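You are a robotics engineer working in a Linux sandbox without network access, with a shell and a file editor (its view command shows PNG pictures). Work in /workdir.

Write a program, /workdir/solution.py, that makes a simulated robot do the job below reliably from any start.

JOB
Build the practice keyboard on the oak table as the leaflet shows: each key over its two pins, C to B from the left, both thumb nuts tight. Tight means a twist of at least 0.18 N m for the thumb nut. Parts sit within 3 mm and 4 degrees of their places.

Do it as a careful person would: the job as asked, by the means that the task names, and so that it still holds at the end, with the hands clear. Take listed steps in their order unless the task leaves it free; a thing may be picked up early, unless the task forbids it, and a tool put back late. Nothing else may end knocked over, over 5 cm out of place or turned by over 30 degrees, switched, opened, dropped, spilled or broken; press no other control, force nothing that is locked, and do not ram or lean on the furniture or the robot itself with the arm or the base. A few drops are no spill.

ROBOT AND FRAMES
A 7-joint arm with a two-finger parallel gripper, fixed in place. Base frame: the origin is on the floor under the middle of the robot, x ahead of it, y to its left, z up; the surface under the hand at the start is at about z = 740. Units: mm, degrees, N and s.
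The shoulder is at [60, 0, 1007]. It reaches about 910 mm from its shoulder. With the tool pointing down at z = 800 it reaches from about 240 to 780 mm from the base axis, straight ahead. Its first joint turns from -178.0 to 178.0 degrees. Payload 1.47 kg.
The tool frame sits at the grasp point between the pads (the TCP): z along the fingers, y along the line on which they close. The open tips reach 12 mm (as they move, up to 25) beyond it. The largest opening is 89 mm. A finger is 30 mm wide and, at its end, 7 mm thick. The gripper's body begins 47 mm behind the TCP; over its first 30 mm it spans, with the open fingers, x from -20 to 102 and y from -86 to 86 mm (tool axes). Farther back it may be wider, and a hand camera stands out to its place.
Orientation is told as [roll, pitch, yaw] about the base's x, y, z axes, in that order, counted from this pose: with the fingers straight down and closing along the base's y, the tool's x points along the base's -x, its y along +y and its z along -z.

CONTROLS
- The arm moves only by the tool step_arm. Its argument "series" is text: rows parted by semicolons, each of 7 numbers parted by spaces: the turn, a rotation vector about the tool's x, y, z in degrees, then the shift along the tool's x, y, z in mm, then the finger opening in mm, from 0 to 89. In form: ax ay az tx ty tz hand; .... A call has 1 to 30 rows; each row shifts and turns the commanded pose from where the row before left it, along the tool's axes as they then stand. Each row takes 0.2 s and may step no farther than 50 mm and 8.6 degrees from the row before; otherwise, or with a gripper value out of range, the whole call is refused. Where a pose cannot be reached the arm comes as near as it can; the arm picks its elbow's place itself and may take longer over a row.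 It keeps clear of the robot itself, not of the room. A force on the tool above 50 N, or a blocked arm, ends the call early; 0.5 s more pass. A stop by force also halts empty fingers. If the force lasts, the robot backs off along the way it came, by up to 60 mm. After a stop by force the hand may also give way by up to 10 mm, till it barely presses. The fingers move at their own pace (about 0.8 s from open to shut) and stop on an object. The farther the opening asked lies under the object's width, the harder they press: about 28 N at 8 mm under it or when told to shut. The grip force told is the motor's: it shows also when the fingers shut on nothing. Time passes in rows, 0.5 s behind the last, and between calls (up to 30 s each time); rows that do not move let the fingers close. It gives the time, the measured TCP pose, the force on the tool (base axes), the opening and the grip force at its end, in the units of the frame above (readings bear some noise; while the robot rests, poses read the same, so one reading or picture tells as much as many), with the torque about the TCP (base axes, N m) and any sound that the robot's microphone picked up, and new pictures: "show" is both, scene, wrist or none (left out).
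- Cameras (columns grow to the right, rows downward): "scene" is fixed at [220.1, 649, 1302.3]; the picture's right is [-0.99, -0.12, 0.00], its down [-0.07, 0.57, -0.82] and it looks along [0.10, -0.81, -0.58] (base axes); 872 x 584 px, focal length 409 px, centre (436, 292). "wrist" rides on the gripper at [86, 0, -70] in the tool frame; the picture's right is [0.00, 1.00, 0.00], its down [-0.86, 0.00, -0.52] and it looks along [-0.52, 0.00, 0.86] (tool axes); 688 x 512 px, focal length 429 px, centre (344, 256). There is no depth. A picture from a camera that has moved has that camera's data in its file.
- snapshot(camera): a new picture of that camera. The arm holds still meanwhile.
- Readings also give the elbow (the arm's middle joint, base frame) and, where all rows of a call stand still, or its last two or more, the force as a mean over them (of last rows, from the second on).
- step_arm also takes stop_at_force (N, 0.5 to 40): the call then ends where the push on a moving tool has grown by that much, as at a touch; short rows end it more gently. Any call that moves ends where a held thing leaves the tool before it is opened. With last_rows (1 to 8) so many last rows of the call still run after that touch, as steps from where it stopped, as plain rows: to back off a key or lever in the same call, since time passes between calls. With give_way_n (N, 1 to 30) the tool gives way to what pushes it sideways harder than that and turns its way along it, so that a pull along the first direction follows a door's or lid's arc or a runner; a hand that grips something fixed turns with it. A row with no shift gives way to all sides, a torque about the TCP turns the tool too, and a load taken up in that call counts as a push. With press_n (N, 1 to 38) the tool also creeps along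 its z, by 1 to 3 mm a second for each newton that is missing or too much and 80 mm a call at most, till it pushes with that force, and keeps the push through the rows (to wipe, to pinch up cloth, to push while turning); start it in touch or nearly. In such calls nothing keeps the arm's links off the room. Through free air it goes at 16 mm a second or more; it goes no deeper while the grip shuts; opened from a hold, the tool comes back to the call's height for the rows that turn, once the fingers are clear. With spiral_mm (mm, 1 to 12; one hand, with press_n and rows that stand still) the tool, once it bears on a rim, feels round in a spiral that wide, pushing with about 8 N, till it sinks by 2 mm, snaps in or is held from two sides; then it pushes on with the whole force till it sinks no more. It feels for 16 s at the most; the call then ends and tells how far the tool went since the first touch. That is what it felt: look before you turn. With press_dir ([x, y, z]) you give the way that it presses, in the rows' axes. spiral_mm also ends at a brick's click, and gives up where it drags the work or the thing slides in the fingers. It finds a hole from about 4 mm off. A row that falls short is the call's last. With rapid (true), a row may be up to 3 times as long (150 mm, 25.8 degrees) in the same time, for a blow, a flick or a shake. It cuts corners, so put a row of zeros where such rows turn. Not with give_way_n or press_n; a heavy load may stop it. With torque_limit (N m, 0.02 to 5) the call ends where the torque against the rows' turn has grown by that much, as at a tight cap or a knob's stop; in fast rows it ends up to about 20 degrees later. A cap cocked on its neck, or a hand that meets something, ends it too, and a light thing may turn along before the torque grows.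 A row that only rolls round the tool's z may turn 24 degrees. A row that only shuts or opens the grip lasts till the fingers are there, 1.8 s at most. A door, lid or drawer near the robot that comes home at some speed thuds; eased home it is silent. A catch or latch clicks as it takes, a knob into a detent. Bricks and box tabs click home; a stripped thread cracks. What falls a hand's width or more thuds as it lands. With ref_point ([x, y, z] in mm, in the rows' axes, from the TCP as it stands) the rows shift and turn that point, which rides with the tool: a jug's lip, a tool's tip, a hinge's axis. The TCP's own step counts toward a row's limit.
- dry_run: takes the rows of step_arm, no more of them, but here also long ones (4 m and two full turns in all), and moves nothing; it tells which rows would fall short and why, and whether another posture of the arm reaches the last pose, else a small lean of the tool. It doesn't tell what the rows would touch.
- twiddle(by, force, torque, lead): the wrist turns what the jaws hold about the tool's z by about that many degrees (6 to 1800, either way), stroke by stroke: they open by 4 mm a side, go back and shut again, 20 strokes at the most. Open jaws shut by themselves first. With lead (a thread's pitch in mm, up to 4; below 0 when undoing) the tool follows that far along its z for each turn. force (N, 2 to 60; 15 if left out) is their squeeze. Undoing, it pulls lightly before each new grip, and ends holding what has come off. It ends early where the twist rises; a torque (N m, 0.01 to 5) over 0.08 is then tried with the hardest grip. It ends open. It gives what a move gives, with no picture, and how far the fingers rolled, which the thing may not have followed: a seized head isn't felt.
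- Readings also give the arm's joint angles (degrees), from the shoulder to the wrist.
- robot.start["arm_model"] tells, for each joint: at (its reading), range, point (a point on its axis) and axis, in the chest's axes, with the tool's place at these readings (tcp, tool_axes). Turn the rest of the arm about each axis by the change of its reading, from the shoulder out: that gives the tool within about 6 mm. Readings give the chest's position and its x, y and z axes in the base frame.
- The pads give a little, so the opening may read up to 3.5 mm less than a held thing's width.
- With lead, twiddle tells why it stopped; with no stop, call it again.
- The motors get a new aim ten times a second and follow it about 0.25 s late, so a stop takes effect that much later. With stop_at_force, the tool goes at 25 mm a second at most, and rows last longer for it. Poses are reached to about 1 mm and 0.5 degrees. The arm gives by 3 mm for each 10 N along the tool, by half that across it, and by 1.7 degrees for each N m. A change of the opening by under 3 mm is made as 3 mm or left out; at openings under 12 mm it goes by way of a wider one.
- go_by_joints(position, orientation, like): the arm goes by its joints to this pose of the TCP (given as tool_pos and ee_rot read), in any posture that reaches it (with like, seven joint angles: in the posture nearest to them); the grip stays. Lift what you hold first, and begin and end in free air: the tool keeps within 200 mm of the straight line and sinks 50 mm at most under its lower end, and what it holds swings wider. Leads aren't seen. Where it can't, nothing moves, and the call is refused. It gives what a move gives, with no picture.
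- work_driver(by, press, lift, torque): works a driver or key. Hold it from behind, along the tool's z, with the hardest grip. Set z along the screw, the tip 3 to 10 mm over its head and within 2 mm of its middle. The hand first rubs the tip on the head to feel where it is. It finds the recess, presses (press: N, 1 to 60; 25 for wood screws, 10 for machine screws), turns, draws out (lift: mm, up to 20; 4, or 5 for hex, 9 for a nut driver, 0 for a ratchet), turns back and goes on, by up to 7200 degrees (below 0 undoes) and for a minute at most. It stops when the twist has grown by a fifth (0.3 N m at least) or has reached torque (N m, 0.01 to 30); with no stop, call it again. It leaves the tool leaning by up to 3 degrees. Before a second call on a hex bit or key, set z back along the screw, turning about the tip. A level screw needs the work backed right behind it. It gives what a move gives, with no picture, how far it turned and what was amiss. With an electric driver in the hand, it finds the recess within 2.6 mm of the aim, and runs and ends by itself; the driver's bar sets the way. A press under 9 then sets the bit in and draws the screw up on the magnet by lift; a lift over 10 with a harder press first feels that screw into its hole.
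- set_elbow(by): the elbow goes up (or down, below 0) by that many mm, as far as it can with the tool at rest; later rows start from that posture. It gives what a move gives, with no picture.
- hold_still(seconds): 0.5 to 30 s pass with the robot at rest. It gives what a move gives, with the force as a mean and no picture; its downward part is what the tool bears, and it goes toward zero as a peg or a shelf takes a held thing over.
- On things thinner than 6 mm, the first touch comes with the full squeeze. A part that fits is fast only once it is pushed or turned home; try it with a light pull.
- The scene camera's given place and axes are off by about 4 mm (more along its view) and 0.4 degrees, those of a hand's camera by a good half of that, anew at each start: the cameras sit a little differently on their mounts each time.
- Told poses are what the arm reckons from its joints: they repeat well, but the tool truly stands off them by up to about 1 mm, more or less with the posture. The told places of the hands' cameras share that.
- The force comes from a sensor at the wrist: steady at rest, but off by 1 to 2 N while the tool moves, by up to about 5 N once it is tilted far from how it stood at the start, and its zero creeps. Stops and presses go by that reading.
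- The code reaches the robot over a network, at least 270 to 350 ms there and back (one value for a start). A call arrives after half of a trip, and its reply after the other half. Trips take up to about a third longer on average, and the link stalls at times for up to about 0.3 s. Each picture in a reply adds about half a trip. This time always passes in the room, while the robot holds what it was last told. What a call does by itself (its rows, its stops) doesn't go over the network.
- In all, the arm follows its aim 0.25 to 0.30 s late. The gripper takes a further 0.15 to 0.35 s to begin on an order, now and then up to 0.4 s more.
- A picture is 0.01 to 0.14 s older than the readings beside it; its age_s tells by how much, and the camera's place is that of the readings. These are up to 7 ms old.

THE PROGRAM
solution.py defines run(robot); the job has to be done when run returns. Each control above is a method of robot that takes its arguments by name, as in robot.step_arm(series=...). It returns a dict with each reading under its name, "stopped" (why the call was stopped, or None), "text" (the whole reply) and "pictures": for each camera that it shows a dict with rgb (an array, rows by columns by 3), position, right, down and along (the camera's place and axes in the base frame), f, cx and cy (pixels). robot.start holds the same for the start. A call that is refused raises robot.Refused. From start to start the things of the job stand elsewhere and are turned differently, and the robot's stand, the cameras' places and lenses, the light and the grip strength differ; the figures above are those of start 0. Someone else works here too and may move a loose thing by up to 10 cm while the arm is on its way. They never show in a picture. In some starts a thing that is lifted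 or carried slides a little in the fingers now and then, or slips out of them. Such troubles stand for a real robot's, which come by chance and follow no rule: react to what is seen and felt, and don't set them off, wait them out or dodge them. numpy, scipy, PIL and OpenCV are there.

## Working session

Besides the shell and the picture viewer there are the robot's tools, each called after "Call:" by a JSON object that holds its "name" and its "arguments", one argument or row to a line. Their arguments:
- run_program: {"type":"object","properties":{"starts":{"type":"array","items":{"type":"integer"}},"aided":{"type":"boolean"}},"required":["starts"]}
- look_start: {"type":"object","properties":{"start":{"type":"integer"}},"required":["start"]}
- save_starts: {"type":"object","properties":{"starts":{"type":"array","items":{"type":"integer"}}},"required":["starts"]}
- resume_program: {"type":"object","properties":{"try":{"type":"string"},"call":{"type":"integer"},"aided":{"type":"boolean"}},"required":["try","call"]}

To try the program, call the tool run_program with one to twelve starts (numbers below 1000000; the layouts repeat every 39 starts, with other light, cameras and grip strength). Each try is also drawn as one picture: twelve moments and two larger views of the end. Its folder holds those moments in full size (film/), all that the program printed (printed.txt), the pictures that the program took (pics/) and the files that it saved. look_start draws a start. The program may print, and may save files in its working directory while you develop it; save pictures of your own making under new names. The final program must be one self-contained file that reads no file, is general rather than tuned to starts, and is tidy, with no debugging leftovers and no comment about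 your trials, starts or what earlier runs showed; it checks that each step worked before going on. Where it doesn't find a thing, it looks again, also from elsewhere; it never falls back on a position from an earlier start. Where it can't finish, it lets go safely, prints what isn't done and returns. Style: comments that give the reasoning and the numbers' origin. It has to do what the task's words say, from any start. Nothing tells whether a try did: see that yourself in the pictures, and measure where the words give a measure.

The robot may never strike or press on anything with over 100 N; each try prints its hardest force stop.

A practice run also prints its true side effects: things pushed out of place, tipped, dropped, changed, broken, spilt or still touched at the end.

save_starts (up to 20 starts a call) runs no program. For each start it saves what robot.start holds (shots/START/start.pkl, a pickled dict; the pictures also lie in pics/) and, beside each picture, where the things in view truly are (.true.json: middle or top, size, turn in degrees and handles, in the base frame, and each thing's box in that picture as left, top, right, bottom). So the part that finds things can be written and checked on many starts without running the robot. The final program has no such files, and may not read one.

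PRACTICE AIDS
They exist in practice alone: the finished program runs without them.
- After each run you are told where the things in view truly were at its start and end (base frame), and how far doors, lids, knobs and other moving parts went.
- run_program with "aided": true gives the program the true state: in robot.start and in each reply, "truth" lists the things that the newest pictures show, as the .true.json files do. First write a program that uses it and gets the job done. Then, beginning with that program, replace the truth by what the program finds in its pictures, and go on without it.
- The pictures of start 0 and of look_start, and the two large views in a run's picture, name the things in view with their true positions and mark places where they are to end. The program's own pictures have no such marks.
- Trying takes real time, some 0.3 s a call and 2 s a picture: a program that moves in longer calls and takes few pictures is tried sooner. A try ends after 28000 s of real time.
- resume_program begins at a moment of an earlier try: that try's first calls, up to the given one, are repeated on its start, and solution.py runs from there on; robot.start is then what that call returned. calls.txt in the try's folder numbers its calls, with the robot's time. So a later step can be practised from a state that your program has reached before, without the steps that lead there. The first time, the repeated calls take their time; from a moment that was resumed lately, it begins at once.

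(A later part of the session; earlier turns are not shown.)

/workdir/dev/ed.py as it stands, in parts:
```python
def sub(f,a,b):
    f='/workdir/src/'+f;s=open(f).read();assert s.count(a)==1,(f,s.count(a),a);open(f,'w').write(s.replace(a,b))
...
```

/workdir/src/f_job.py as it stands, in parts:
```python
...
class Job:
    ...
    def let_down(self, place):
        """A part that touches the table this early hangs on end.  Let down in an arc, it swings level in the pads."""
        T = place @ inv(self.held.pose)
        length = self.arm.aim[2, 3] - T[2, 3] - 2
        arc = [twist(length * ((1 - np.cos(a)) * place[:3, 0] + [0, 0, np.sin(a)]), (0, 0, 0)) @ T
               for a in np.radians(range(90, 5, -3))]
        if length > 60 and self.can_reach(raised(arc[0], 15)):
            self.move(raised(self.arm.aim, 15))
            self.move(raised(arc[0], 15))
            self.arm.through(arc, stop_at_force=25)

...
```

```bash
cd /workdir; sed -n 1,318p src/f_job.py
```

```text
# ---------------------------------------------------------------- the job

Hold = namedtuple('Hold', 'places tips opening pins lowest')
# places: where along the part the fingers go; they then pass between the rows of pins and leave the holes in view.
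# tips: the fingertips' height over the part's underside.  opening: round the part, to take it and to leave it.
# pins: the top of what the part goes over.  lowest: the fingertips stay above the neighbours, whose top this is.
HOLDS = {'white': Hold((-26, 23), 7, 20, PIN_TOP, KEY_TOP),
         'sharp': Hold((-26, 23), 7, 20, PIN_TOP, KEY_TOP),
         'block': Hold((37,), 20, 35, STUD_TOP, KEY_TOP),
         'rail': Hold((20,), 6, 22, STUD_TOP, KEY_TOP + 12),
         'nut': Hold((0,), 3, 35, STUD_TOP, NUT_SEAT)}
CARRY = 96.         # a carried part's underside over the table, clear of the studs
LOOK_OPENING = 50.  # leaves a part in view between the fingers
# Holes leave about 0.7 mm of play, and the hand is off by about as much: after a miss it tries the next millimetre.
NUDGES = [pose(x, y) for x, y in sorted(product(range(-2, 3), repeat=2), key=np.linalg.norm)[:13]]
TWIST, LEAST_TWIST = .27, .21   # N m: the job asks for 0.18
PITCH = 1.          # the studs are M6
IN_HAND = np.array([10, .5, 3, .5, 3, .3])   # the pads leave a part free only to slide and tip between them


class Job:
    def __init__(self, robot):
        self.robot, self.arm = robot, Arm(robot)
        self.camera = Camera(robot.start['pictures']['wrist'], self.arm.at)
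        self.frame = self.leaflet = None
        self.loose = []     # the parts on the table
        self.built = []     # the parts on the frame
        self.spots = []     # where long parts have lain: known to be bare table
        self.bumps = []     # tool poses at which the fingers have met something
        self.held = None    # the part in the fingers, with its pose on the tool
        self.todo = [list(step) for step in STEPS]

    # ---- moving

    def room(self, points, ignore=None):
        """The least gap between these points and anything known."""
        points = points.reshape(-1, 3)
        gaps = [radius(points.T).min() - 90]
        if self.leaflet is not None:
            gaps.append(gap_to_leaflet(self.leaflet, points) - 5)
        if self.frame is not None:
            gaps += [gap_to(Part(shape, self.frame), points) for shape in (BOARD, PINS)]
        return min(gaps + [gap_to(part, points) for part in self.loose + self.built if part is not ignore])

    def can_reach(self, *poses):
        return all(abs(arc_of(T)[3]) < 168 and self.arm.joints(T) is not None for T in poses)

    def route(self, goal, opening, around=None):
        """Poses and joint angles that lead to goal, if need be by way of a higher or nearer arc; or None."""
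        arm, body = self.arm, hand_points(opening)
        if self.held:
            body = np.vstack([body, apply(self.held.pose, part_points(self.held.shape))])
        start, end = arc_of(arm.aim), arc_of(goal)
        start[3] = np.clip(start[3], -165, 165)
        routes = [[start, end]] + [[start, (start + end) / 2 + [0, 0, up, 0, 0, 0], end] for up in (0, 30)]
        for aside, up, r in product((0, 10, -10), (10, 80, 200), (650, 570, 490, 410, 330)):
            z = max(start[2], end[2]) + up
            routes.append([start, np.r_[r, start[1] + aside, z, start[3:]], np.r_[r, end[1] + aside, z, end[3:]], end])
        ends = np.array([apply(T, body) for T in (arm.forward(arm.angles)[0], goal)])
        for route in routes:
            poses = stages(route)
            angles = [arm.joints(T) for T in poses]
            if any(q is None for q in angles):
                continue
            way = np.array([apply(T, body) for a, b in zip([arm.angles] + angles, angles) for T in arm.path(a, b)])
            if self.room(way) > min(14, self.room(ends) - 1) and way[..., 2].min() > ends[..., 2].min() - 10 \
                    and (around is None or gap_to(around, way) > 0):
                return list(zip(poses, angles))
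        return None

    def travel(self, goal, opening=None, around=None):
        arm = self.arm
        if opening is not None and abs(arm.width - opening) > 3:
            arm.grip(opening)
        route = self.route(goal, arm.width, around)
        if route is None:
            raise Trouble('there is no free way for the hand')
        for T, angles in route:
            self.arrive(T, arm.swing(T, angles))

    def arrive(self, goal, stopped):
        if stopped or np.linalg.norm((self.arm.at - goal)[:3, 3]) > 8:
            raise Trouble(stopped or 'the arm has fallen short')

    def move(self, goal, step=15, opening=None):
        self.arrive(goal, self.arm.line(goal, step, opening))

    def feel(self, goal, step, force):
        """Move straight and gently.  False if something was in the way."""
        return not self.arm.line(goal, step, stop_at_force=force)

    # ---- looking

    def look(self):
        view = View(self.robot.snapshot(camera='wrist')['pictures']['wrist'], self.arm.width, self.camera)
        if self.leaflet is not None:
            view.hide(apply(self.leaflet, LEAFLET))
        return view

    def overlook(self, *stations):
        """Pictures from above, one from each radius and bearing that the hand can get to."""
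        views = []
        for r, toward in stations:
            toward = min(toward, MAST - 35)
            # Leaning 31 degrees, the camera looks straight down.  Farther out it passes over the leaflet.
            T = hand_pose(0, 0, 0, toward, np.interp(r, (400, 450, 700, 790), (22, 31, 31, 50)))
            T[:3, 3] = np.r_[polar(r, toward), np.interp(r, (380, 600), (1100, 1170))] \
                - T[:3, :3] @ self.camera.on_tool[:3, 3]
            with suppress(Trouble):
                self.travel(T, 89)
                views.append(self.look())
        if not views:
            raise Trouble('the hand cannot get to where it could see')
        return views

    def look_round(self, attempt):
        """Two arcs of overlapping pictures that cover the table on both sides of the frame."""
        shift, near, far = ((0, 390, 690), (12, 480, 780), (-12, 340, 600))[attempt % 3]
        toward = bearing(self.frame[:2, 3]) + shift
        return self.overlook(*[(far, toward + turn) for turn in (-42, -14, 14, 42)],
                             *[(near, toward + turn) for turn in (58, 29, 0, -29, -58)])

    def look_at(self, point):
        """Renew what is known of the table round a point, with views from four sides."""
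        r, aside = radius(point), np.degrees(120 / max(radius(point), 340))
        self.update(self.overlook(*[(np.clip(r + out, 340, 780), bearing(point) + turn)
                                    for out, turn in ((-30, -aside), (100, 0), (-30, aside), (-130, 0))]))

    def survey(self, attempt=0):
        """Find the frame, learn how the camera sits, and find the leaflet and the parts; three attempts at most."""
        try:
            views = self.locate(attempt)
        except Trouble:
            if attempt == 2:
                raise
            self.camera.reset()
            self.frame = self.leaflet = None
            return self.survey(attempt + 1)
        self.loose = find_parts(views, self.frame)
        if self.missing():
            self.loose = find_parts(views + self.look_round(attempt + 1), self.frame)

    def locate(self, attempt):
        """Place the frame and the leaflet.  Returns the views of the table that this took."""
        views = []
        for r, toward in [(420, b) for b in (15, 50, -20, 85, -55)] + [(690, b) for b in range(-50, 100, 28)]:
            with suppress(Trouble):
                views += self.overlook((r + 30 * attempt, toward + 9 * attempt))
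                self.frame = find_frame(views)
            if self.frame is not None:
                break
        else:
            raise Trouble('the frame is not to be seen')
        views += self.look_round(attempt)
        self.camera.balance(views, self.frame)
        self.leaflet = find_leaflet(views, self.frame)
        if self.leaflet is None:
            raise Trouble('the leaflet is not to be seen')
        for view in views:
            view.hide(apply(self.leaflet, LEAFLET))
        self.calibrate(views)
        return views

    def missing(self):
        """How many parts of each shape are still needed and not known to lie on the table."""
        return Counter(place.shape for step in self.todo for place in step) \
            - Counter(part.shape.upright for part in self.loose)

    def calibrate(self, views):
        """Views of the felts from all sides show how the camera sits; those from where keys go in place the frame."""
        close = []
        for x, y, z, yaw in ((-30, -20, 180, -100), (-30, 20, 180, 100), (0, 45, 120, 0), (0, -45, 120, 0)):
            self.travel(self.frame @ hand_pose(x, y, z, yaw), 89)
            close.append(self.look())
        leeway = [10, 10, 1, 1e-3, 1e-3, 5]
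        frame, tally = fit(FRAME, self.frame, views + close, leeway, (20, 10, 5, 3, 1.5), calibrate=True)
        frame, tally = fit(FRAME, frame, close[2:], leeway, (2, 1.5))
        if agreement(tally) < .7:
            raise Trouble('the frame cannot be measured')
        self.frame = frame

    def update(self, views):
        """Take the parts that these views show in place of those remembered there."""
        found = [part for part in find_parts(views, self.frame) if part.shape.kind == 'nut'
                 or Part(part.shape, fit(part.shape, part.pose, views, [10, 5, 4, 1, 2, 3], (4, 2))[0]).flat]
        for part in self.loose:
            if any(other.covers(part.spine, 2).mean() > .3 for other in found):
                continue
            if not any(view.colours(part.spine)[1].all() for view in views):
                found.append(part)
            elif part.flat and not part.shape.quarters:   # a hole may have been at the rim of the picture
                found += filter(None, [confirm(part.shape, part.pose, views)])
        before, self.loose = self.loose, found
        wanted = dict([(shape, count) for shape, count in self.missing().items() if shape is not NUT][:3])
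        if wanted:
            self.loose += find_fallen(views, wanted, self.loose + self.built, self.frame, before)
        if self.missing()[NUT]:
            self.loose += find_tumbled(views, self.missing()[NUT], self.loose + [Part(BOARD, self.frame)])
        if self.missing()[NUT]:
            self.loose += find_nuts_on_keys(views, self.loose, self.frame)

    # ---- taking a part

    def clearance(self, T, opening, part):
        """The room for the fingers round a part; 3 mm less for each time that they have met something there."""
        bumps = sum(np.linalg.norm((T - bump)[:3, 3]) < 10 and abs(T[:3, 1] @ bump[:3, 1]) > .95 for bump in self.bumps)
        return min(self.room(apply(T, hand_points(opening)), part), 10) - 3 * bumps

    def upright_grasp(self, part, ignore=None):
        """A grasp with which the part can be set in, or None."""
        hold, width, options = HOLDS[part.shape.kind], part.shape.width, []
        turns = {'rail': (0, 180), 'nut': range(0, 360, 30)}.get(part.shape.kind, (0,))
        for (rank, x), turn in product(enumerate(hold.places), turns):
            tool = pose(yaw=turn) @ hand_pose(x, 0, hold.tips + tip_length(width), 0)
            T = part.pose @ tool
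            gap = self.clearance(T, hold.opening, ignore or part)
            if gap > -.5 and self.can_reach(T, raised(T, CARRY)):
                # Close beside a neighbour the fingers open 3 mm less.
                grasp = Grasp(tool, width, hold.opening - 3 * (gap < 3))
                options.append((min(gap, 5) - rank - abs(arc_of(T)[3]) / 200, grasp))
        return max(options, key=lambda option: option[0])[1] if options else None

    def can_take(self, part, grasp, ignore=None):
        T = part.pose @ grasp.tool
        return self.clearance(T, grasp.opening, ignore or part) > 1 \
            and apply(T, hand_points(grasp.opening))[:, 2].min() > TABLE + .5 \
            and self.room(apply(T @ pose(z=-CARRY), hand_points(LOOK_OPENING)), part) > 10 \
            and self.can_reach(T, raised(T, 40), T @ pose(z=-CARRY))

    def ready(self, part, ignore=None):
        """Whether a part can be dealt with where it lies: taken to be set in or, if it has fallen over, righted."""
        if not part.flat:
            return False
        if not part.shape.quarters:
            return bool(self.upright_grasp(part, ignore))
        if part.shape.upright is NUT:
            return any(self.can_take(part, grasp, ignore) for grasp, _ in tipping_grasps(part.shape))
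        return self.can_take(part, slanting_grasp(part.shape), ignore)

    def free_spots(self, part, ready=True):
        """Poses in which the part can lie on the table (ready, and with reach to spare), the nearest first."""
        shape = part.shape
        places = [spot @ pose(yaw=turn) @ pose(-shape.middle[0]) @ shape.rest
                  for spot, turn in product(self.spots, (0, 180))]
        places = [T for T in places if self.room(apply(T, part_points(shape)), part) > 3
                  and (not ready or all(self.ready(Part(shape, pose(x) @ T), part) for x in (0, 8)))]
        return sorted(places, key=lambda T: np.linalg.norm(Part(shape, T).spine - part.spine))

    def sight(self, part):
        """Renew a part's pose from where the hand is.  False if it is not to be seen there."""
        shape, views = part.shape, [self.look()]
        seen, tally = fit(shape, part.pose, views, reaches=(12, 6, 3, 1.5))
        # On the keyboard, or in the shade of the hand, a part's edges stand out less than on the bare table.
        if agreement(tally) < (.6 if part.flat and not self.held else .4) \
                or not shape.quarters and agreement(tally[len(shape.solids):]) < .4:
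            return False
        if shape is BLOCK and part.flat and upside_down(seen, views):
            raise Trouble(f'the {shape.name} lies upside down')
        part.pose = seen
        return True

    def sight_from_sides(self, part, over):
        """The keyboard can hide what has fallen beside it, so the camera tries the other sides."""
        for turn in (180, 90, -90):
            T = hand_pose(*part.middle[:2], over[2, 3] + 20, yaw_of(over) + turn)
            if self.route(T, LOOK_OPENING):
                self.travel(T)
                if self.sight(part):
                    return True
        return False

    def take(self, part, grasp):
        """Look closely and grip."""
        shape, over = part.shape, grasp.tool @ pose(z=-CARRY)
        self.travel(part.pose @ over, LOOK_OPENING)
        if not self.sight(part):
            if not self.sight_from_sides(part, part.pose @ over):
                raise Trouble(f'the {shape.name} is not where it was')
            self.travel(part.pose @ over)
        self.close_on(part, grasp)
        self.loose.remove(part)
        if shape.kind in ('white', 'sharp', 'block') and part.flat:
            self.spots.append(pose(*part.middle[:2], TABLE, yaw_of(part.pose)))

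    def close_on(self, part, grasp):
        arm, T = self.arm, part.pose @ grasp.tool
        self.move(T @ pose(z=-50), opening=grasp.opening)
        self.move(T @ pose(z=-36))
        if not self.feel(T, 3, 5) and np.linalg.norm((arm.at - T)[:3, 3]) > 3:
            self.bumps.append(T)
            raise Trouble(f'the fingers met something at the {part.shape.name}')
        arm.grip(0)
        if not grasp.width - 4 < arm.width < max(grasp.width + 3, grasp.opening - 2):
            raise Trouble(f'the {part.shape.name} is not in the fingers')
        self.held = Part(part.shape, inv(grasp.tool))

    def lift(self):
        self.move(raised(self.arm.aim, 40))
        self.move(self.arm.aim @ pose(z=40 - CARRY))

    def put_down(self, place):
        """Lower the held part the last few millimetres on to the table, and leave it."""
        arm = self.arm
        self.feel(raised(place, -2) @ inv(self.held.pose), 2, 3)
        arm.grip(arm.width + 8)
        self.held = None
        self.move(arm.aim @ pose(z=-CARRY))

    def carry_to(self, place):
        """The part may have swung down in the fingers, so the hand keeps its height and then feels its way down."""
        T = place @ inv(self.held.pose)
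        over = raised(T, max(CARRY, self.arm.aim[2, 3] - T[2, 3]))
        self.travel(over if self.can_reach(over) else raised(T, CARRY))
        stopped = self.arm.line(raised(T, 25), 5, stop_at_force=5)
        if stopped and 'force' not in stopped:
            raise Trouble(stopped)

    def let_down(self, place):
```

```bash
cd /workdir; sed -n 376,690p src/f_job.py; cat dev/x9.py dev/x10.py dev/mk.py
```

```text
        self.look_at(self.lay_aside().middle)

    def tip_over(self, nut):
        """Turn a fallen nut a quarter nearer to upright."""
        grasp, leave = next(pair for pair in tipping_grasps(nut.shape) if self.can_take(nut, pair[0]))
        self.take(nut, grasp)
        self.lift()
        self.held = Part(NUT, inv(leave))
        self.look_at(self.lay_aside().middle)

    def plan_shift(self, part):
        """How to get a part to a spot where it is ready, or at least flat: a grasp, the spot, whether to drag it."""
        carry, places = None, self.free_spots(part) + ([] if part.flat else self.free_spots(part, False))
        for grasp in any_grasps(part.shape) if places else ():
            if not self.can_take(part, grasp):
                continue
            T, hand = part.pose @ grasp.tool, hand_points(grasp.opening)
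            body = np.vstack([hand, apply(inv(grasp.tool), part_points(part.shape))])
            needed = min(5, self.room(apply(T, body), part) - 1)
            for place in places:
                end = place @ grasp.eased
                if self.room(apply(end, hand), part) < 3 or not self.can_reach(end, raised(end, CARRY)):
                    continue
                # Drawn over the table it cannot fall; but turned far, its end would sweep unknown ground.
                way = blend(raised(T, 4), raised(end, 4))
                if part.flat and abs(wrap(yaw_of(place) - yaw_of(part.pose))) < 45 and self.can_reach(*way[::4]) \
                        and self.room(np.array([apply(step, body) for step in way]), part) > needed:
                    return grasp, place, True
                carry = carry or (grasp, place, False)
            if carry:
                break
        return carry

    def shift(self, part):
        """Move a part that is not ready to a better spot."""
        grasp, place, drag = self.plan_shift(part)
        self.take(part, grasp)
        self.held.pose = inv(grasp.eased)
        if drag:
            self.move(raised(self.arm.aim, 4))
            if not self.feel(raised(place @ grasp.eased, 4), 10, 8):
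                raise Trouble(f'the {part.shape.name} met something on its way')
        else:
            self.lift()
            self.carry_to(place)
        self.put_down(place)
        self.loose.append(Part(part.shape, place))
        self.look_at(self.loose[-1].middle)

    def at_hand(self, shape):
        """The nearest part of this shape that can be taken upright, with the grasp; or None."""
        for part in sorted(self.loose, key=lambda part: radius(part.middle)):
            grasp = part.shape is shape and part.flat and self.upright_grasp(part)
            if grasp:
                return part, grasp
        return None

    def distance(self, shape):
        """Zero for a part that lies ready; else how far out the nearest of its shape is."""
        if self.at_hand(shape):
            return 0
        return min((radius(part.middle) for part in self.loose if part.shape is shape), default=np.inf)

    def fetch(self, shape):
        """End with a part of this shape upright in the fingers.  What has fallen on other things goes first."""
        for _ in range(8):
            stray = [part for part in self.loose if not part.flat and self.plan_shift(part)]
            parts = [part for part in self.loose if part.shape.upright is shape]
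            choice = self.at_hand(shape)
            if choice and not stray:
                self.take(*choice)
                if not self.sight(choice[0]):   # moved along its length, a part still comes between the fingers
                    self.held = None
                    raise Trouble(f'the {shape.name} is not held by the right place')
                return self.lift()
            if not stray + parts:
                break
            parts.sort(key=lambda part: (part.shape.quarters > 0, radius(part.middle)))
            part = next((part for part in stray + parts if self.ready(part) or self.plan_shift(part)), None)
            if part is None:
                raise Trouble(f'the {shape.name} cannot be reached')
            if not self.ready(part):
                self.shift(part)
            elif part.shape.upright is NUT:
                self.tip_over(part)
            else:
                self.turn_over(part)
        raise Trouble(f'no {shape.name} lies ready')

    # ---- setting it in

    def measure(self):
        """Learn how the part sits in the fingers now."""
        view, shape, best = self.look(), self.held.shape, (0, None)
        for slide in (0, -6, 6, -12, 12):
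            T, tally = fit(shape, view.tool @ self.held.pose @ pose(slide), [view], IN_HAND, (16, 8, 4, 2))
            best = max(best, (min(agreement(tally), agreement(tally[len(shape.solids):])), T), key=lambda b: b[0])
            if best[0] > .6:
                break
        if best[0] < .4:
            raise Trouble(f'the {shape.name} cannot be made out in the fingers')
        self.held.pose = inv(view.tool) @ best[1]

    def measuring_pose(self, goal):
        """High over goal, and askew, so that no edge on the frame can be taken for one of the held part."""
        return raised(goal, TABLE + CARRY - goal[2, 3]) @ inv(self.held.pose) @ pose(yaw=12)

    def come_over(self, goal):
        """Bring the held part to just over the pins.  Returns how far their tops are above goal."""
        height = self.frame[2, 3] + HOLDS[self.held.shape.kind].pins - goal[2, 3]
        if self.arm.aim[2, 3] < self.measuring_pose(goal)[2, 3] - 5:
            self.move(raised(self.arm.aim, self.measuring_pose(goal)[2, 3] - self.arm.aim[2, 3]), 8)
        self.move(self.measuring_pose(goal))
        self.measure()
        self.move(raised(goal, height + 14) @ inv(self.held.pose))
        for gap in (7, 2.5):   # each step corrects the one before
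            self.move(raised(goal, height + gap) @ inv(self.held.pose), 2)
        return height

    def lower(self, T, height, above):
        """Lower the held part from over its pins till the tool is that far above T.  False if it stays on them."""
        arm = self.arm
        if self.feel(raised(T, max(height - 4, above)), 1, 3) and self.feel(raised(T, above), 2, 3.5):
            return True
        # A stud can stop a part twice: at its tip and at the end of its thread.  Keys would tip in the fingers.
        for _ in range(3 if self.held.shape.kind in ('block', 'rail', 'nut') else 0):
            if arm.at[2, 3] < T[2, 3] + above + 1.5:
                break
            arm.spiral()
        return arm.at[2, 3] < T[2, 3] + above + 1.5

    def touch(self, top):
        """Press the shut fingers on what is under them.  Returns how far above this height they are stopped."""
        arm = self.arm
        T = raised(arm.aim, top + tip_length(0) - arm.aim[2, 3])
        self.move(raised(T, 30))
        arm.grip(0)
        self.move(raised(T, 20))
        self.feel(raised(T, -6), 2, 6)
        stand = arm.at[2, 3] - T[2, 3]
        self.move(raised(T, 30))
        return stand

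    def seated(self, shape, goal):
        """Check a part that has just been left: a key by sight, the others by a push on their top."""
        if shape.kind in ('block', 'rail'):
            return abs(self.touch(goal[2, 3] + shape.height)) < 3
        self.move(raised(self.arm.aim, 25))
        self.move(raised(self.arm.aim, 35), opening=89)
        return sits(shape, goal, self.look())

    def set_in(self, goal):
        """Lower the held part over its pins as far as the fingers have room, and let it slide home."""
        arm, shape = self.arm, self.held.shape
        hold = HOLDS[shape.kind]
        for nudge in NUDGES:
            height = self.come_over(nudge @ goal)
            T = nudge @ goal @ inv(self.held.pose)
            x, _, z = apply(inv(self.frame) @ T, hand_points(arm.width)).T
            # Where the part has slid, the fingers may come down over a row of pins.
            over_pins = np.minimum(abs(x), abs(x - 47)) < 5
            above = max((np.where(over_pins, max(PIN_TOP, hold.lowest), hold.lowest) + 1.5 - z).max(), .5)
            if not self.lower(T, height, above):
                continue
            T = raised(arm.aim, T[2, 3] + above - arm.aim[2, 3])
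            arm.through([T] * 3, hold.opening - 2)
            self.held = None
            if self.seated(shape, goal):
                return
            # If it has stuck on the way down, the fingers can take it again where they left it.
            arm.grip(hold.opening - 2)
            self.move(raised(T, 25))
            self.feel(T, 2, 3)
            arm.grip(0)
            if arm.width < shape.width - 4:
                if shape.kind in ('white', 'sharp'):   # it lies lower than the fingertips, so it is down after all
                    return
                raise Trouble(f'the {shape.name} does not sit right and cannot be taken again')
            self.held = Part(shape, inv(T) @ raised(goal, 5))
            self.move(raised(T, 25), 5)
        raise Trouble(f'the {shape.name} does not go over its pins')

    def start_nut(self, goal):
        """Set the held nut on its stud, whose tip enters it by 5 mm before the thread bites."""
        for nudge in NUDGES:
            height = self.come_over(nudge @ goal)
            if self.lower(nudge @ goal @ inv(self.held.pose), height, height - 4):
                self.feel(raised(self.arm.aim, -5), 1, 4)
                self.arm.grip(HOLDS['nut'].opening)
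                nut, self.held = self.arm.at @ self.held.pose, None
                return nut
        raise Trouble('the thumb nut does not go on its stud')

    def screw(self, nut, way, torque, lowest):
        """One run of strokes on a nut, from over its axis.  Returns whether the twist rose to that torque."""
        arm = self.arm
        z = max(arm.aim[2, 3], lowest + HOLDS['nut'].tips + tip_length(NUT.width))
        self.move(hand_pose(*nut[:2, 3], z, yaw_of(arm.aim)))
        return 'torque asked' in (arm.order('twiddle', by=1800 * way, force=15, torque=torque, lead=PITCH * way) or '')

    def tighten(self, nut, seat):
        """Screw a nut down; its six turns take three runs.  A weak grip is asked for less at the end."""
        for torque in [TWIST] * 6 + [LEAST_TWIST] * 2:
            tight = self.screw(nut, 1, torque, seat)
            if self.arm.width < NUT.width:
                raise Trouble('the thumb nut is no longer on its stud')
            if tight:
                break
        stand = self.touch(seat + NUT.height)
        if stand > 2.5:
            self.unscrew(nut, seat + stand)
            raise Trouble('the thumb nut has jammed on its way down')
        if not tight:
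            print('A thumb nut is down, but the fingers slip before it is tight.')

    def unscrew(self, nut, height):
        """End with the nut in the fingers."""
        arm, tool = self.arm, hand_pose(0, 0, HOLDS['nut'].tips + tip_length(NUT.width), 0)
        arm.grip(HOLDS['nut'].opening)
        self.feel(raised(arm.aim, height + tool[2, 3] - arm.aim[2, 3]), 3, 5)
        for _ in range(6):
            self.screw(nut, -1, 3 * TWIST, height)
            if arm.width < NUT.width + 2:
                arm.grip(0)
                self.held = Part(NUT, inv(tool))
                break

    def install(self, place):
        goal = self.frame @ place.pose
        if self.held:
            self.let_go()
        self.fetch(place.shape)
        if place.shape is NUT:   # any turn will do, so the wrist takes the middle of its range
            goal = goal @ pose(yaw=-arc_of(goal @ inv(self.held.pose))[3])
        if place.shape is RAIL and (self.arm.at @ self.held.pose)[:3, 0] @ goal[:3, 0] < 0:   # its ends are alike
            goal = goal @ pose(yaw=180)
        self.travel(self.measuring_pose(goal))
        if place.shape is NUT:
            self.tighten(self.start_nut(goal), goal[2, 3])
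        else:
            self.set_in(goal)
        self.built.append(Part(place.shape, goal))
        self.rise()

    def rise(self):
        """Draw the hand back along its fingers till it is clear of everything on the table."""
        self.arm.line(self.arm.aim @ pose(z=min(self.arm.aim[2, 3] - TABLE - CARRY - 30, 0)), 15)

    # ---- when something has gone wrong

    def let_go(self):
        """Draw the hand back.  What it still holds is laid on the table."""
        arm = self.arm
        if arm.width < 5:
            self.held = None
        if not self.held:
            arm.grip(min(arm.width + 8, 89))
        self.rise()
        if self.held:
            self.lay_aside()

    def recover(self, shape, attempt):
        """Look again: first where the hand was, then all round, and each time from elsewhere."""
        here = self.arm.at[:2, 3]
        self.let_go()
        self.look_at(here)
        if self.missing()[shape] or attempt > 1:
            self.update(self.look_round(attempt))

    def build(self):
        for step in self.todo:
            failures = Counter()
            while step:
                # What is out of easy reach or has failed twice waits for the rest of its step, which makes room.
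                place = min(step, key=lambda place: (failures[place.name] // 2, self.distance(place.shape)))
                try:
                    self.install(place)
                    step.remove(place)
                except Trouble:
                    failures[place.name] += 1
                    if failures[place.name] == 6:
                        raise
                    for _ in range(3):
                        with suppress(Trouble):
                            self.recover(place.shape, failures[place.name])
                            break

    def withdraw(self):
        """End with empty fingers, well clear.  A part for which there is no spot is set down where the hand is."""
        with suppress(Trouble):
            self.let_go()
        with suppress(Trouble):
            if self.held:
                self.feel(raised(self.arm.aim, TABLE - self.arm.aim[2, 3]), 3, 3)
                self.arm.grip(self.arm.width + 8)
                self.rise()
            self.move(raised(self.arm.aim, 80))


def run(robot):
    job = Job(robot)
    try:
        job.arm.unfold()
        job.survey()
        job.build()
        print('The keyboard is built.')
    except Trouble as trouble:
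        print(f'Stopped: {trouble}.  Not fitted:', ', '.join(place.name for step in job.todo for place in step))
    job.withdraw()
import random as _random, sys as _s2
_D={'n':0,'rng':None}
_tr=Job.travel
def _tr2(s,goal,opening=None,around=None):
    if _D['rng'] is None: _D['rng']=_random.Random(int(s.robot.start['pictures']['wrist']['rgb'].sum()) if s.robot.start['pictures']['wrist'] else 1)
    R=_D['rng']
    if s.held and _s2._getframe(1).f_code.co_name=='install' and R.random()<(.45 if s.held.shape is NUT else .22):
        a,b=arc_of(s.arm.aim),arc_of(goal)
        n=int(max(np.linalg.norm((goal-s.arm.aim)[:3,3])/40,np.linalg.norm(turn_of(inv(goal)@s.arm.aim))/7))+2
        way=stages(list(np.linspace(a,b,n+1)));k=R.randint(1,max(1,int(n*.85)));rows=[]
        for i,T in enumerate(way[:k+3][:30]):
            step,s.arm.aim=inv(s.arm.aim)@T,T
            rows.append(' '.join('%.3f'%x for x in(*turn_of(step),*step[:3,3],0 if i<k-1 else s.arm.width+10)))
        _p('   DROP %d/%d'%(k,n));s.arm.order('step_arm',series='; '.join(rows));s.arm.opening=s.arm.width;s.held=None
        raise Trouble('injected')
    return _tr(s,goal,opening,around)
Job.travel=_tr2
_install=Job.install;_first=[1]
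def _install2(s,place):
    if _first:
        _first.pop();arm=s.arm;T0=arm.aim
        arm.grip(30);s.move(T0@pose(z=-90))
        T1=raised(T0@pose(yaw=180),48)
        up=raised(T1@pose(z=-90),20)
        arm.swing(up,arm.joints(up));s.move(T1@pose(z=-90));s.move(T1@pose(z=-36));s.feel(T1@pose(z=6),3,5);arm.grip(0)
        s.held=Part(SHARP,inv(slanting_grasp(SHARP).tool))
        s.move(raised(T0,globals().get('ON_END',CARRY))@pose(yaw=180))
        s.robot.snapshot(camera='scene')
        s.look_at(s.lay_aside().middle)
    return _install(s,place)
Job.install=_install2
_i1=Job.__init__
def _i2(s,r):
    _i1(s,r);s.todo=[[STEPS[1][2]]]
    s.built=[b for b in s.built if np.linalg.norm((b.pose-s.frame@STEPS[1][2].pose)[:3,3])>1]
Job.__init__=_i2
Arm.unfold=lambda s:None
import sys,glob
src=''.join(open(f).read() for f in sorted(glob.glob('/workdir/src/[a-z]_*.py')))
open('/workdir/dev/sol.py','w').write(src)
for t in sys.argv[1:]: src+='\n\n'+open('/workdir/dev/'+t).read()
open('/workdir/solution.py','w').write(src)
```

```bash
cd /workdir/dev; export PYTHONPATH=.:$PYTHONPATH; cat > /tmp/e.py <<'EOF'
from ed import *
sub('f_job.py','''Let down in an arc, it swings level in the pads."""''','''Let down in an arc, it tips over gently."""''')
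EOF
cat ed.py; python /tmp/e.py; grep -n "hangs on end" ../src/f_job.py; python mk.py x9.py trace.py
```

```text
def sub(f,a,b):
    f='/workdir/src/'+f;s=open(f).read();assert s.count(a)==1,(f,s.count(a),a);open(f,'w').write(s.replace(a,b))
def between(f,a,b,new):
    """replace from the start of a up to the start of b (None: end of file)"""
    f='/workdir/src/'+f;s=open(f).read();assert s.count(a)==1,(f,s.count(a),a);i=s.index(a);j=s.index(b,i+1) if b else len(s);open(f,'w').write(s[:i]+new+s[j:])
319:        """A part that touches the table this early hangs on end.  Let down in an arc, it tips over gently."""
```

Call:
{"name": "run_program", "arguments": {
  "starts": [3,10,17,24,31,38]
}}

```text
start 3: the program ran to its end; ended at 1161 s after 470 calls; force stops 0; side effects: none; picture: runs/068_start3/film.png
truly, at the start (base frame, mm): red dot key middle [430.0, 328.0, 749.0], turned -6.0 degrees; orange dot key middle [584.0, 368.0, 749.0], turned 4.0 degrees; yellow dot key middle [276.0, 403.0, 749.0], turned 7.0 degrees; green dot key middle [489.0, 345.0, 749.0], turned 0.0 degrees; blue dot key middle [330.0, 345.0, 749.0], turned 0.0 degrees; purple dot key middle [534.0, 345.0, 749.0], turned 0.0 degrees; pink dot key middle [376.0, 344.0, 749.0], turned -1.0 degrees; sharp key middle [281.0, -171.0, 755.0], turned 180.0 degrees; sharp key middle [313.0, -176.0, 755.0], turned -180.0 degrees; sharp key middle [361.0, -223.0, 755.0], turned -175.0 degrees; sharp key middle [411.0, -182.0, 755.0], turned -180.0 degrees; sharp key middle [447.0, -190.0, 755.0], turned 178.0 degrees; end block middle [494.0, -196.0, 756.0], turned -180.0 degrees; end block middle [543.0, -227.0, 756.0], turned 178.0 degrees; key rail middle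 [265.0, 65.0, 747.0], turned -82.0 degrees; thumb nut middle [270.0, -305.0, 747.0], turned 146.0 degrees
truly, at the end (base frame, mm): red dot key middle [448.0, 141.0, 778.0], turned -90.0 degrees; orange dot key middle [448.0, 118.0, 778.0], turned -90.0 degrees; yellow dot key middle [447.0, 94.0, 778.0], turned -90.0 degrees; green dot key middle [447.0, 71.0, 778.0], turned -91.0 degrees; blue dot key middle [447.0, 47.0, 778.0], turned -90.0 degrees; purple dot key middle [448.0, 24.0, 778.0], turned -91.0 degrees; pink dot key middle [448.0, 1.0, 778.0], turned -90.0 degrees; sharp key middle [473.0, 132.0, 784.0], turned -90.0 degrees; sharp key middle [473.0, 104.0, 784.0], turned -90.0 degrees; sharp key middle [473.0, 63.0, 784.0], turned -91.0 degrees; sharp key middle [473.0, 36.0, 784.0], turned -91.0 degrees; sharp key middle [473.0, 9.0, 784.0], turned -90.0 degrees; end block middle [447.0, 168.0, 773.0], turned -90.0 degrees; end block middle [447.0, -27.0, 773.0], turned -90.0 degrees; key rail middle [457.0, 71.0, 796.0], turned -90.0 degrees; thumb nut middle [456.0, 168.0, 810.0], turned -164.0 degrees
The keyboard is built.

start 10: the program ran to its end; ended at 1218 s after 557 calls; force stops 0; side effects: none; picture: runs/068_start10/film.png
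truly, at the start (base frame, mm): red dot key middle [180.0, 576.0, 749.0], turned 45.0 degrees; orange dot key middle [299.0, 658.0, 749.0], turned 45.0 degrees; yellow dot key middle [86.0, 430.0, 749.0], turned 44.0 degrees; green dot key middle [241.0, 591.0, 749.0], turned 47.0 degrees; blue dot key middle [113.0, 488.0, 749.0], turned 42.0 degrees; purple dot key middle [261.0, 637.0, 749.0], turned 44.0 degrees; pink dot key middle [148.0, 525.0, 749.0], turned 43.0 degrees; sharp key middle [452.0, 65.0, 755.0], turned -127.0 degrees; sharp key middle [515.0, 82.0, 755.0], turned -136.0 degrees; sharp key middle [524.0, 122.0, 755.0], turned -135.0 degrees; sharp key middle [546.0, 158.0, 755.0], turned -135.0 degrees; sharp key middle [569.0, 201.0, 755.0], turned -145.0 degrees; end block middle [664.0, 194.0, 756.0], turned -134.0 degrees; end block middle [692.0, 259.0, 756.0], turned -136.0 degrees; key rail middle [269.0, 234.0, 747.0], turned -46.0 degrees; thumb nut middle [605.0, -21.0, 747.0], turned 53.0 degrees
truly, at the end (base frame, mm): red dot key middle [359.0, 416.0, 778.0], turned -45.0 degrees; orange dot key middle [376.0, 400.0, 778.0], turned -45.0 degrees; yellow dot key middle [392.0, 383.0, 778.0], turned -45.0 degrees; green dot key middle [409.0, 367.0, 778.0], turned -45.0 degrees; blue dot key middle [174.0, 572.0, 749.0], turned -135.0 degrees; purple dot key middle [442.0, 333.0, 778.0], turned -45.0 degrees; pink dot key middle [459.0, 317.0, 778.0], turned -45.0 degrees; sharp key middle [452.0, 65.0, 755.0], turned -127.0 degrees; sharp key middle [515.0, 82.0, 755.0], turned -136.0 degrees; sharp key middle [524.0, 122.0, 755.0], turned -135.0 degrees; sharp key middle [546.0, 158.0, 755.0], turned -135.0 degrees; sharp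 key middle [569.0, 201.0, 755.0], turned -145.0 degrees; end block middle [664.0, 194.0, 756.0], turned -134.0 degrees; end block middle [692.0, 259.0, 756.0], turned -136.0 degrees; key rail middle [269.0, 234.0, 747.0], turned -46.0 degrees; thumb nut middle [605.0, -21.0, 747.0], turned 53.0 degrees
Stopped: no G key lies ready.  Not fitted: G key, C sharp, D sharp, F sharp, G sharp, A sharp, left end block, right end block, key rail, left thumb nut, right thumb nut

start 17: the program ran to its end; ended at 2531 s after 1159 calls; force stops 0; side effects: none; picture: runs/068_start17/film.png
truly, at the start (base frame, mm): red dot key middle [249.0, 637.0, 749.0], turned 45.0 degrees; orange dot key middle [380.0, 774.0, 749.0], turned 49.0 degrees; yellow dot key middle [130.0, 546.0, 749.0], turned 44.0 degrees; green dot key middle [298.0, 672.0, 749.0], turned 42.0 degrees; blue dot key middle [201.0, 548.0, 749.0], turned 45.0 degrees; purple dot key middle [340.0, 709.0, 749.0], turned 46.0 degrees; pink dot key middle [252.0, 575.0, 749.0], turned 44.0 degrees; sharp key middle [516.0, 142.0, 755.0], turned -129.0 degrees; sharp key middle [543.0, 176.0, 755.0], turned -132.0 degrees; sharp key middle [588.0, 218.0, 755.0], turned -136.0 degrees; sharp key middle [619.0, 228.0, 755.0], turned -135.0 degrees; sharp key middle [664.0, 235.0, 755.0], turned 48.0 degrees; end block middle [701.0, 269.0, 756.0], turned -138.0 degrees; end block middle [760.0, 315.0, 756.0], turned -136.0 degrees; key rail middle [337.0, 325.0, 747.0], turned -42.0 degrees; thumb nut middle [632.0, 64.0, 747.0], turned -138.0 degrees
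truly, at the end (base frame, mm): red dot key middle [429.0, 486.0, 778.0], turned -45.0 degrees; orange dot key middle [445.0, 470.0, 778.0], turned -45.0 degrees; yellow dot key middle [462.0, 453.0, 778.0], turned -45.0 degrees; green dot key middle [478.0, 437.0, 778.0], turned -45.0 degrees; blue dot key middle [495.0, 421.0, 778.0], turned -46.0 degrees; purple dot key middle [512.0, 405.0, 778.0], turned -46.0 degrees; pink dot key middle [529.0, 388.0, 778.0], turned -46.0 degrees; sharp key middle [454.0, 498.0, 784.0], turned -45.0 degrees; sharp key middle [474.0, 478.0, 784.0], turned -45.0 degrees; sharp key middle [503.0, 449.0, 784.0], turned -46.0 degrees; sharp key middle [522.0, 430.0, 784.0], turned -46.0 degrees; sharp key middle [541.0, 411.0, 784.0], turned -45.0 degrees; end block middle [410.0, 507.0, 773.0], turned -45.0 degrees; end block middle [549.0, 368.0, 773.0], turned -45.0 degrees; key rail middle [485.0, 443.0, 796.0], turned -45.0 degrees; thumb nut middle [599.0, 307.0, 747.0], turned 89.0 degrees
Stopped: there is no free way for the hand.  Not fitted: right thumb nut

start 24: the program ran to its end; ended at 1678 s after 692 calls; force stops 0; side effects: none; picture: runs/068_start24/film.png
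truly, at the start (base frame, mm): red dot key middle [481.0, 342.0, 749.0], turned -7.0 degrees; orange dot key middle [664.0, 300.0, 749.0], turned -2.0 degrees; yellow dot key middle [340.0, 380.0, 749.0], turned -1.0 degrees; green dot key middle [537.0, 326.0, 749.0], turned 0.0 degrees; blue dot key middle [382.0, 350.0, 749.0], turned 0.0 degrees; purple dot key middle [610.0, 326.0, 749.0], turned 2.0 degrees; pink dot key middle [423.0, 356.0, 749.0], turned -1.0 degrees; sharp key middle [316.0, -197.0, 755.0], turned -178.0 degrees; sharp key middle [353.0, -205.0, 755.0], turned -176.0 degrees; sharp key middle [403.0, -196.0, 755.0], turned -178.0 degrees; sharp key middle [437.0, -196.0, 755.0], turned 180.0 degrees; sharp key middle [482.0, -199.0, 755.0], turned -175.0 degrees; end block middle [537.0, -209.0, 756.0], turned 178.0 degrees; end block middle [666.0, -198.0, 756.0], turned -177.0 degrees; key rail middle [301.0, 64.0, 747.0], turned -86.0 degrees; thumb nut middle [304.0, -343.0, 747.0], turned 41.0 degrees
truly, at the end (base frame, mm): red dot key middle [498.0, 141.0, 778.0], turned -90.0 degrees; orange dot key middle [498.0, 117.0, 778.0], turned -90.0 degrees; yellow dot key middle [498.0, 94.0, 778.0], turned -90.0 degrees; green dot key middle [498.0, 71.0, 778.0], turned -90.0 degrees; blue dot key middle [498.0, 48.0, 778.0], turned -90.0 degrees; purple dot key middle [498.0, 24.0, 778.0], turned -90.0 degrees; pink dot key middle [498.0, 0.0, 778.0], turned -90.0 degrees; sharp key middle [523.0, 132.0, 784.0], turned -91.0 degrees; sharp key middle [523.0, 104.0, 784.0], turned -90.0 degrees; sharp key middle [523.0, 63.0, 784.0], turned -91.0 degrees; sharp key middle [523.0, 36.0, 784.0], turned -91.0 degrees; sharp key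 middle [523.0, 9.0, 784.0], turned -90.0 degrees; end block middle [498.0, 169.0, 773.0], turned -90.0 degrees; end block middle [498.0, -27.0, 773.0], turned -90.0 degrees; key rail middle [507.0, 71.0, 796.0], turned -90.0 degrees; thumb nut middle [506.0, 168.0, 810.0], turned 98.0 degrees
The keyboard is built.

start 31: the program ran to its end; ended at 2220 s after 966 calls; force stops 0; side effects: none; picture: runs/068_start31/film.png
truly, at the start (base frame, mm): red dot key middle [426.0, 176.0, 749.0], turned 1.0 degrees; orange dot key middle [602.0, 242.0, 749.0], turned 8.0 degrees; yellow dot key middle [267.0, 251.0, 749.0], turned -5.0 degrees; green dot key middle [491.0, 191.0, 749.0], turned 0.0 degrees; blue dot key middle [328.0, 180.0, 749.0], turned 1.0 degrees; purple dot key middle [534.0, 195.0, 749.0], turned 0.0 degrees; pink dot key middle [375.0, 187.0, 749.0], turned -4.0 degrees; sharp key middle [268.0, -323.0, 755.0], turned 174.0 degrees; sharp key middle [313.0, -326.0, 755.0], turned -180.0 degrees; sharp key middle [359.0, -360.0, 755.0], turned 176.0 degrees; sharp key middle [396.0, -329.0, 755.0], turned 179.0 degrees; sharp key middle [437.0, -319.0, 755.0], turned 177.0 degrees; end block middle [488.0, -356.0, 756.0], turned -178.0 degrees; end block middle [605.0, -358.0, 756.0], turned -177.0 degrees; key rail middle [279.0, -58.0, 747.0], turned -88.0 degrees; thumb nut middle [303.0, -486.0, 747.0], turned -27.0 degrees
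truly, at the end (base frame, mm): red dot key middle [448.0, -9.0, 778.0], turned -90.0 degrees; orange dot key middle [448.0, -32.0, 778.0], turned -90.0 degrees; yellow dot key middle [448.0, -56.0, 778.0], turned -90.0 degrees; green dot key middle [447.0, -79.0, 778.0], turned -90.0 degrees; blue dot key middle [448.0, -102.0, 778.0], turned -91.0 degrees; purple dot key middle [448.0, -126.0, 778.0], turned -91.0 degrees; pink dot key middle [448.0, -149.0, 778.0], turned -90.0 degrees; sharp key middle [473.0, -18.0, 784.0], turned -90.0 degrees; sharp key middle [472.0, -142.0, 784.0], turned -90.0 degrees; sharp key middle [473.0, -47.0, 784.0], turned -90.0 degrees; sharp key middle [473.0, -88.0, 784.0], turned -90.0 degrees; sharp key middle [473.0, -115.0, 784.0], turned -90.0 degrees; end block middle [448.0, 18.0, 773.0], turned -90.0 degrees; end block middle [448.0, -177.0, 773.0], turned -91.0 degrees; key rail middle [456.0, -80.0, 796.0], turned -90.0 degrees; thumb nut middle [456.0, -177.0, 810.0], turned -165.0 degrees
The keyboard is built.

start 38: the program ran to its end; ended at 1796 s after 770 calls; force stops 0; side effects: none; picture: runs/068_start38/film.png
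truly, at the start (base frame, mm): red dot key middle [484.0, 344.0, 749.0], turned 178.0 degrees; orange dot key middle [649.0, 285.0, 749.0], turned -5.0 degrees; yellow dot key middle [335.0, 282.0, 749.0], turned -3.0 degrees; green dot key middle [535.0, 333.0, 749.0], turned -2.0 degrees; blue dot key middle [380.0, 295.0, 749.0], turned 0.0 degrees; purple dot key middle [584.0, 295.0, 749.0], turned 0.0 degrees; pink dot key middle [430.0, 328.0, 749.0], turned -2.0 degrees; sharp key middle [328.0, -269.0, 755.0], turned 178.0 degrees; sharp key middle [363.0, -226.0, 755.0], turned -180.0 degrees; sharp key middle [399.0, -257.0, 755.0], turned -178.0 degrees; sharp key middle [448.0, -237.0, 755.0], turned -7.0 degrees; sharp key middle [492.0, -226.0, 755.0], turned -180.0 degrees; end block middle [536.0, -251.0, 756.0], turned -178.0 degrees; end block middle [636.0, -255.0, 756.0], turned 163.0 degrees; key rail middle [326.0, -36.0, 747.0], turned -92.0 degrees; thumb nut middle [287.0, -355.0, 747.0], turned -23.0 degrees
truly, at the end (base frame, mm): red dot key middle [497.0, 91.0, 778.0], turned -90.0 degrees; orange dot key middle [498.0, 67.0, 778.0], turned -90.0 degrees; yellow dot key middle [498.0, 44.0, 778.0], turned -90.0 degrees; green dot key middle [498.0, 21.0, 778.0], turned -91.0 degrees; blue dot key middle [498.0, -3.0, 778.0], turned -91.0 degrees; purple dot key middle [498.0, -27.0, 778.0], turned -90.0 degrees; pink dot key middle [498.0, -50.0, 778.0], turned -90.0 degrees; sharp key middle [523.0, 52.0, 784.0], turned -90.0 degrees; sharp key middle [524.0, 81.0, 784.0], turned -90.0 degrees; sharp key middle [524.0, 12.0, 784.0], turned -91.0 degrees; sharp key middle [524.0, -15.0, 784.0], turned -91.0 degrees; sharp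 key middle [523.0, -42.0, 784.0], turned -90.0 degrees; end block middle [499.0, 118.0, 773.0], turned -90.0 degrees; end block middle [498.0, -78.0, 773.0], turned -90.0 degrees; key rail middle [507.0, 20.0, 796.0], turned -90.0 degrees; thumb nut middle [507.0, 118.0, 810.0], turned 24.0 degrees
The keyboard is built.
```

```bash
cd /workdir/runs; for s in 10 17; do echo == $s; grep -n -E "TROUBLE|DROP" 068_start$s/trace.txt | grep -v "found no way" | cut -c1-220 | tail -40; done; cat ../dev/trace.py
```

```text
== 10
131:   DROP 5/16
133:   !! TROUBLE injected install<build
185:   DROP 3/16
187:   !! TROUBLE injected install<build
268:   DROP 13/16
270:   !! TROUBLE injected install<build
360:   !! TROUBLE no G key lies ready fetch<install<build
396:   !! TROUBLE no A key lies ready fetch<install<build
466:   !! TROUBLE no G key lies ready fetch<install<build
500:   !! TROUBLE no G key lies ready fetch<install<build
632:   !! TROUBLE no G key lies ready fetch<install<build
668:   !! TROUBLE no G key lies ready fetch<install<build
== 17
1064:   !! TROUBLE no thumb nut lies ready fetch<install<build
1111:   !! TROUBLE the fingers met something at the thumb nut close_on<take<shift
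1243:   !! TROUBLE stopped in row 3: the held thing left the tool; the commanded pose is now the measured one move<lift<tip_over
1359:   !! TROUBLE there is no free way for the hand travel<overlook<look_at
1360:   !! TROUBLE there is no free way for the hand travel<overlook<look_at
1361:   !! TROUBLE there is no free way for the hand travel<overlook<look_at
1362:   !! TROUBLE there is no free way for the hand travel<overlook<look_at
1363:   !! TROUBLE the hand cannot get to where it could see overlook<look_at<tip_over
1366:   !! TROUBLE there is no free way for the hand travel<overlook<look_at
1367:   !! TROUBLE there is no free way for the hand travel<overlook<look_at
1368:   !! TROUBLE there is no free way for the hand travel<overlook<look_at
1369:   !! TROUBLE there is no free way for the hand travel<overlook<look_at
1370:   !! TROUBLE the hand cannot get to where it could see overlook<look_at<recover
1373:   !! TROUBLE there is no free way for the hand travel<overlook<look_at
1374:   !! TROUBLE there is no free way for the hand travel<overlook<look_at
1375:   !! TROUBLE there is no free way for the hand travel<overlook<look_at
1376:   !! TROUBLE there is no free way for the hand travel<overlook<look_at
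1377:   !! TROUBLE the hand cannot get to where it could see overlook<look_at<recover
1380:   !! TROUBLE there is no free way for the hand travel<overlook<look_at
1381:   !! TROUBLE there is no free way for the hand travel<overlook<look_at
1382:   !! TROUBLE there is no free way for the hand travel<overlook<look_at
1383:   !! TROUBLE there is no free way for the hand travel<overlook<look_at
1384:   !! TROUBLE the hand cannot get to where it could see overlook<look_at<recover
1387:   !! TROUBLE there is no free way for the hand travel<take<fetch
1391:   !! TROUBLE there is no free way for the hand travel<overlook<look_at
1392:   !! TROUBLE there is no free way for the hand travel<overlook<look_at
1393:   !! TROUBLE there is no free way for the hand travel<overlook<look_at
1394:   !! TROUBLE there is no free way for the hand travel<overlook<look_at
1395:   !! TROUBLE the hand cannot get to where it could see overlook<look_at<recover
1398:   !! TROUBLE there is no free way for the hand travel<overlook<look_at
1399:   !! TROUBLE there is no free way for the hand travel<overlook<look_at
1400:   !! TROUBLE there is no free way for the hand travel<overlook<look_at
1401:   !! TROUBLE there is no free way for the hand travel<overlook<look_at
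1402:   !! TROUBLE the hand cannot get to where it could see overlook<look_at<recover
1405:   !! TROUBLE there is no free way for the hand travel<overlook<look_at
1406:   !! TROUBLE there is no free way for the hand travel<overlook<look_at
1407:   !! TROUBLE there is no free way for the hand travel<overlook<look_at
1408:   !! TROUBLE there is no free way for the hand travel<overlook<look_at
1409:   !! TROUBLE the hand cannot get to where it could see overlook<look_at<recover
1412:   !! TROUBLE there is no free way for the hand travel<take<fetch
import sys as _sys, pickle as _pickle, time as _time
_log=open('trace.txt','w',buffering=1);_views=[];_J=[]
def _p(*a): print(*a,file=_log)
def _who():
    f=_sys._getframe(2);n=[]
    while f:
        if f.f_code.co_name[0] not in '_<' and 'solution' in f.f_code.co_filename and f.f_code.co_name not in('run','through','note','order','line','arrive','swing'): n.append(f.f_code.co_name)
        f=f.f_back
    return '<'.join(n[:3])
def _rel(T):
    F=_J[0].frame if _J and _J[0].frame is not None else np.eye(4)
    T=inv(F)@T;return '(%.2f %.2f %.2f | %.2f %.2f %.2f)'%(*T[:3,3],*Rotation.from_matrix(T[:3,:3] if T[2,2]>-.5 else T[:3,:3]*[1,-1,-1]).as_euler('ZYX',degrees=True))
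class _Robot:
    def __init__(s,r): s.r=r;s.start=r.start;s.Refused=r.Refused;s.n=globals().get('_N0',0)
    def __getattr__(s,k):
        def call(**kw):
            s.n+=1
            try: o=getattr(s.r,k)(**kw)
            except s.Refused as e: _p('#%d'%s.n,k,_who(),'REFUSED',e);raise
            if 'tool_pos' in o:
                T=pose(*o['tool_pos'],*o['ee_rot'][::-1]);T[:3,:3]=T[:3,:3]@LEVEL
                extra=[l for l in o['text'].split('\n') if l.split(':')[0] not in('t','tool_pos','ee_rot','wrist_force','moment','width','grasp_force','joint angles','elbow','chest position','chest axes','mean force') and 'joints allow' not in l]
                extra=[l[:110] for l in extra]
                _p('#%d t%.0f'%(s.n,o['t']),k if k!='step_arm' else '',_who(),_rel(T),'F',*o['wrist_force'],'M',*o['moment'],'w',o['width'],o['grasp_force'],'q',*[int(x) for x in o['joint angles']],*extra)
            else: _p('#%d'%s.n,k,_who(),'view',len(_views))
            return o
        return call
_look=Job.look
def _look2(self):
    v=_look(self);v.fits=[];v.index=len(_views);_views.append((v.told,self.arm.width,_sys._getframe(1).f_code.co_name,v.fits));return v
Job.look=_look2
_fit=fit
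def fit(shape,T,views,*a,**k):
    R,t=_fit(shape,T,views,*a,**k);w=_who()
    if 'find_' not in w and 'update' not in w:
        _p('   fit',shape.name,w,_rel(R),'moved',(inv(T)@R)[:3,3].round(2),turn_of(inv(T)@R).round(2),t.astype(int).tolist())
        for v in views: getattr(v,'fits',[]).append((shape.name,R))
    if k.get('calibrate'): c=views[0].camera.correction;_p('   mount',c[:3,3].round(2),turn_of(c).round(3))
    return R,t
_ti=Trouble.__init__
def _ti2(s,*a): _p('   !! TROUBLE',*a,_who());_ti(s,*a)
Trouble.__init__=_ti2
_ji=Job.__init__
def _ji2(s,r): _J.append(s);_ji(s,r)
Job.__init__=_ji2
_fp=find_parts
def find_parts(views,*a,**k):
    P=_fp(views,*a,**k);_p('   parts',len(P),*['%s(%.0f,%.0f,%.0f)%.2f'%(p.shape.name[:3],*p.middle[:2],yaw_of(p.pose),p.score) for p in P]);return P
_ff=find_fallen
def find_fallen(views,wanted,*a):
    P=_ff(views,wanted,*a);_p('   fallen',[x.name for x in wanted],'views',[v.index for v in views],*['%s q%d %s %.2f %s'%(p.shape.name,p.shape.quarters,_rel(p.pose),p.score,'flat' if p.flat else 'RAISED') for p in P]);return P
_states={}
def _state(j):
    P=lambda p:(p.shape.name,p.pose.tolist(),p.shape.quarters)
    return dict(cam={k:v.tolist() for k,v in j.camera.__dict__.items()},frame=j.frame.tolist(),leaflet=j.leaflet.tolist(),loose=[P(p) for p in j.loose],spots=[T.tolist() for T in j.spots],held=P(j.held) if j.held else None,todo=[[p.name for p in st] for st in j.todo],opening=j.arm.opening,aim=j.arm.aim.tolist())
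_in=Job.install
def _in2(s,place,*a):
    _p('==',place.name,'at call',s.robot.n);_states[s.robot.n]=_state(s);return _in(s,place,*a)
Job.install=_in2
def _save():
    _pickle.dump(_states,open('jobs.pkl','wb'))
    j=_J[0];_pickle.dump(dict(views=_views,cam=j.camera.__dict__,frame=j.frame,leaflet=j.leaflet,loose=[(p.shape.name,p.pose) for p in j.loose]),open('state.pkl','wb'))
    import resource;_p('cpu %.0f'%_time.process_time(),'mem',resource.getrusage(0).ru_maxrss//1024)
_run=run
def run(robot):
    try: _run(_Robot(robot))
    finally: _save()
def _mark(s,label=''):
    _p('==',label,'at call',s.robot.n);_states[s.robot.n]=_state(s)
_ft=find_tumbled
def find_tumbled(views,*a):
    P=_ft(views,*a);_p('   tumbled','views',[v.index for v in views],*['%s %.2f'%(_rel(p.pose),p.score) for p in P]);return P
```

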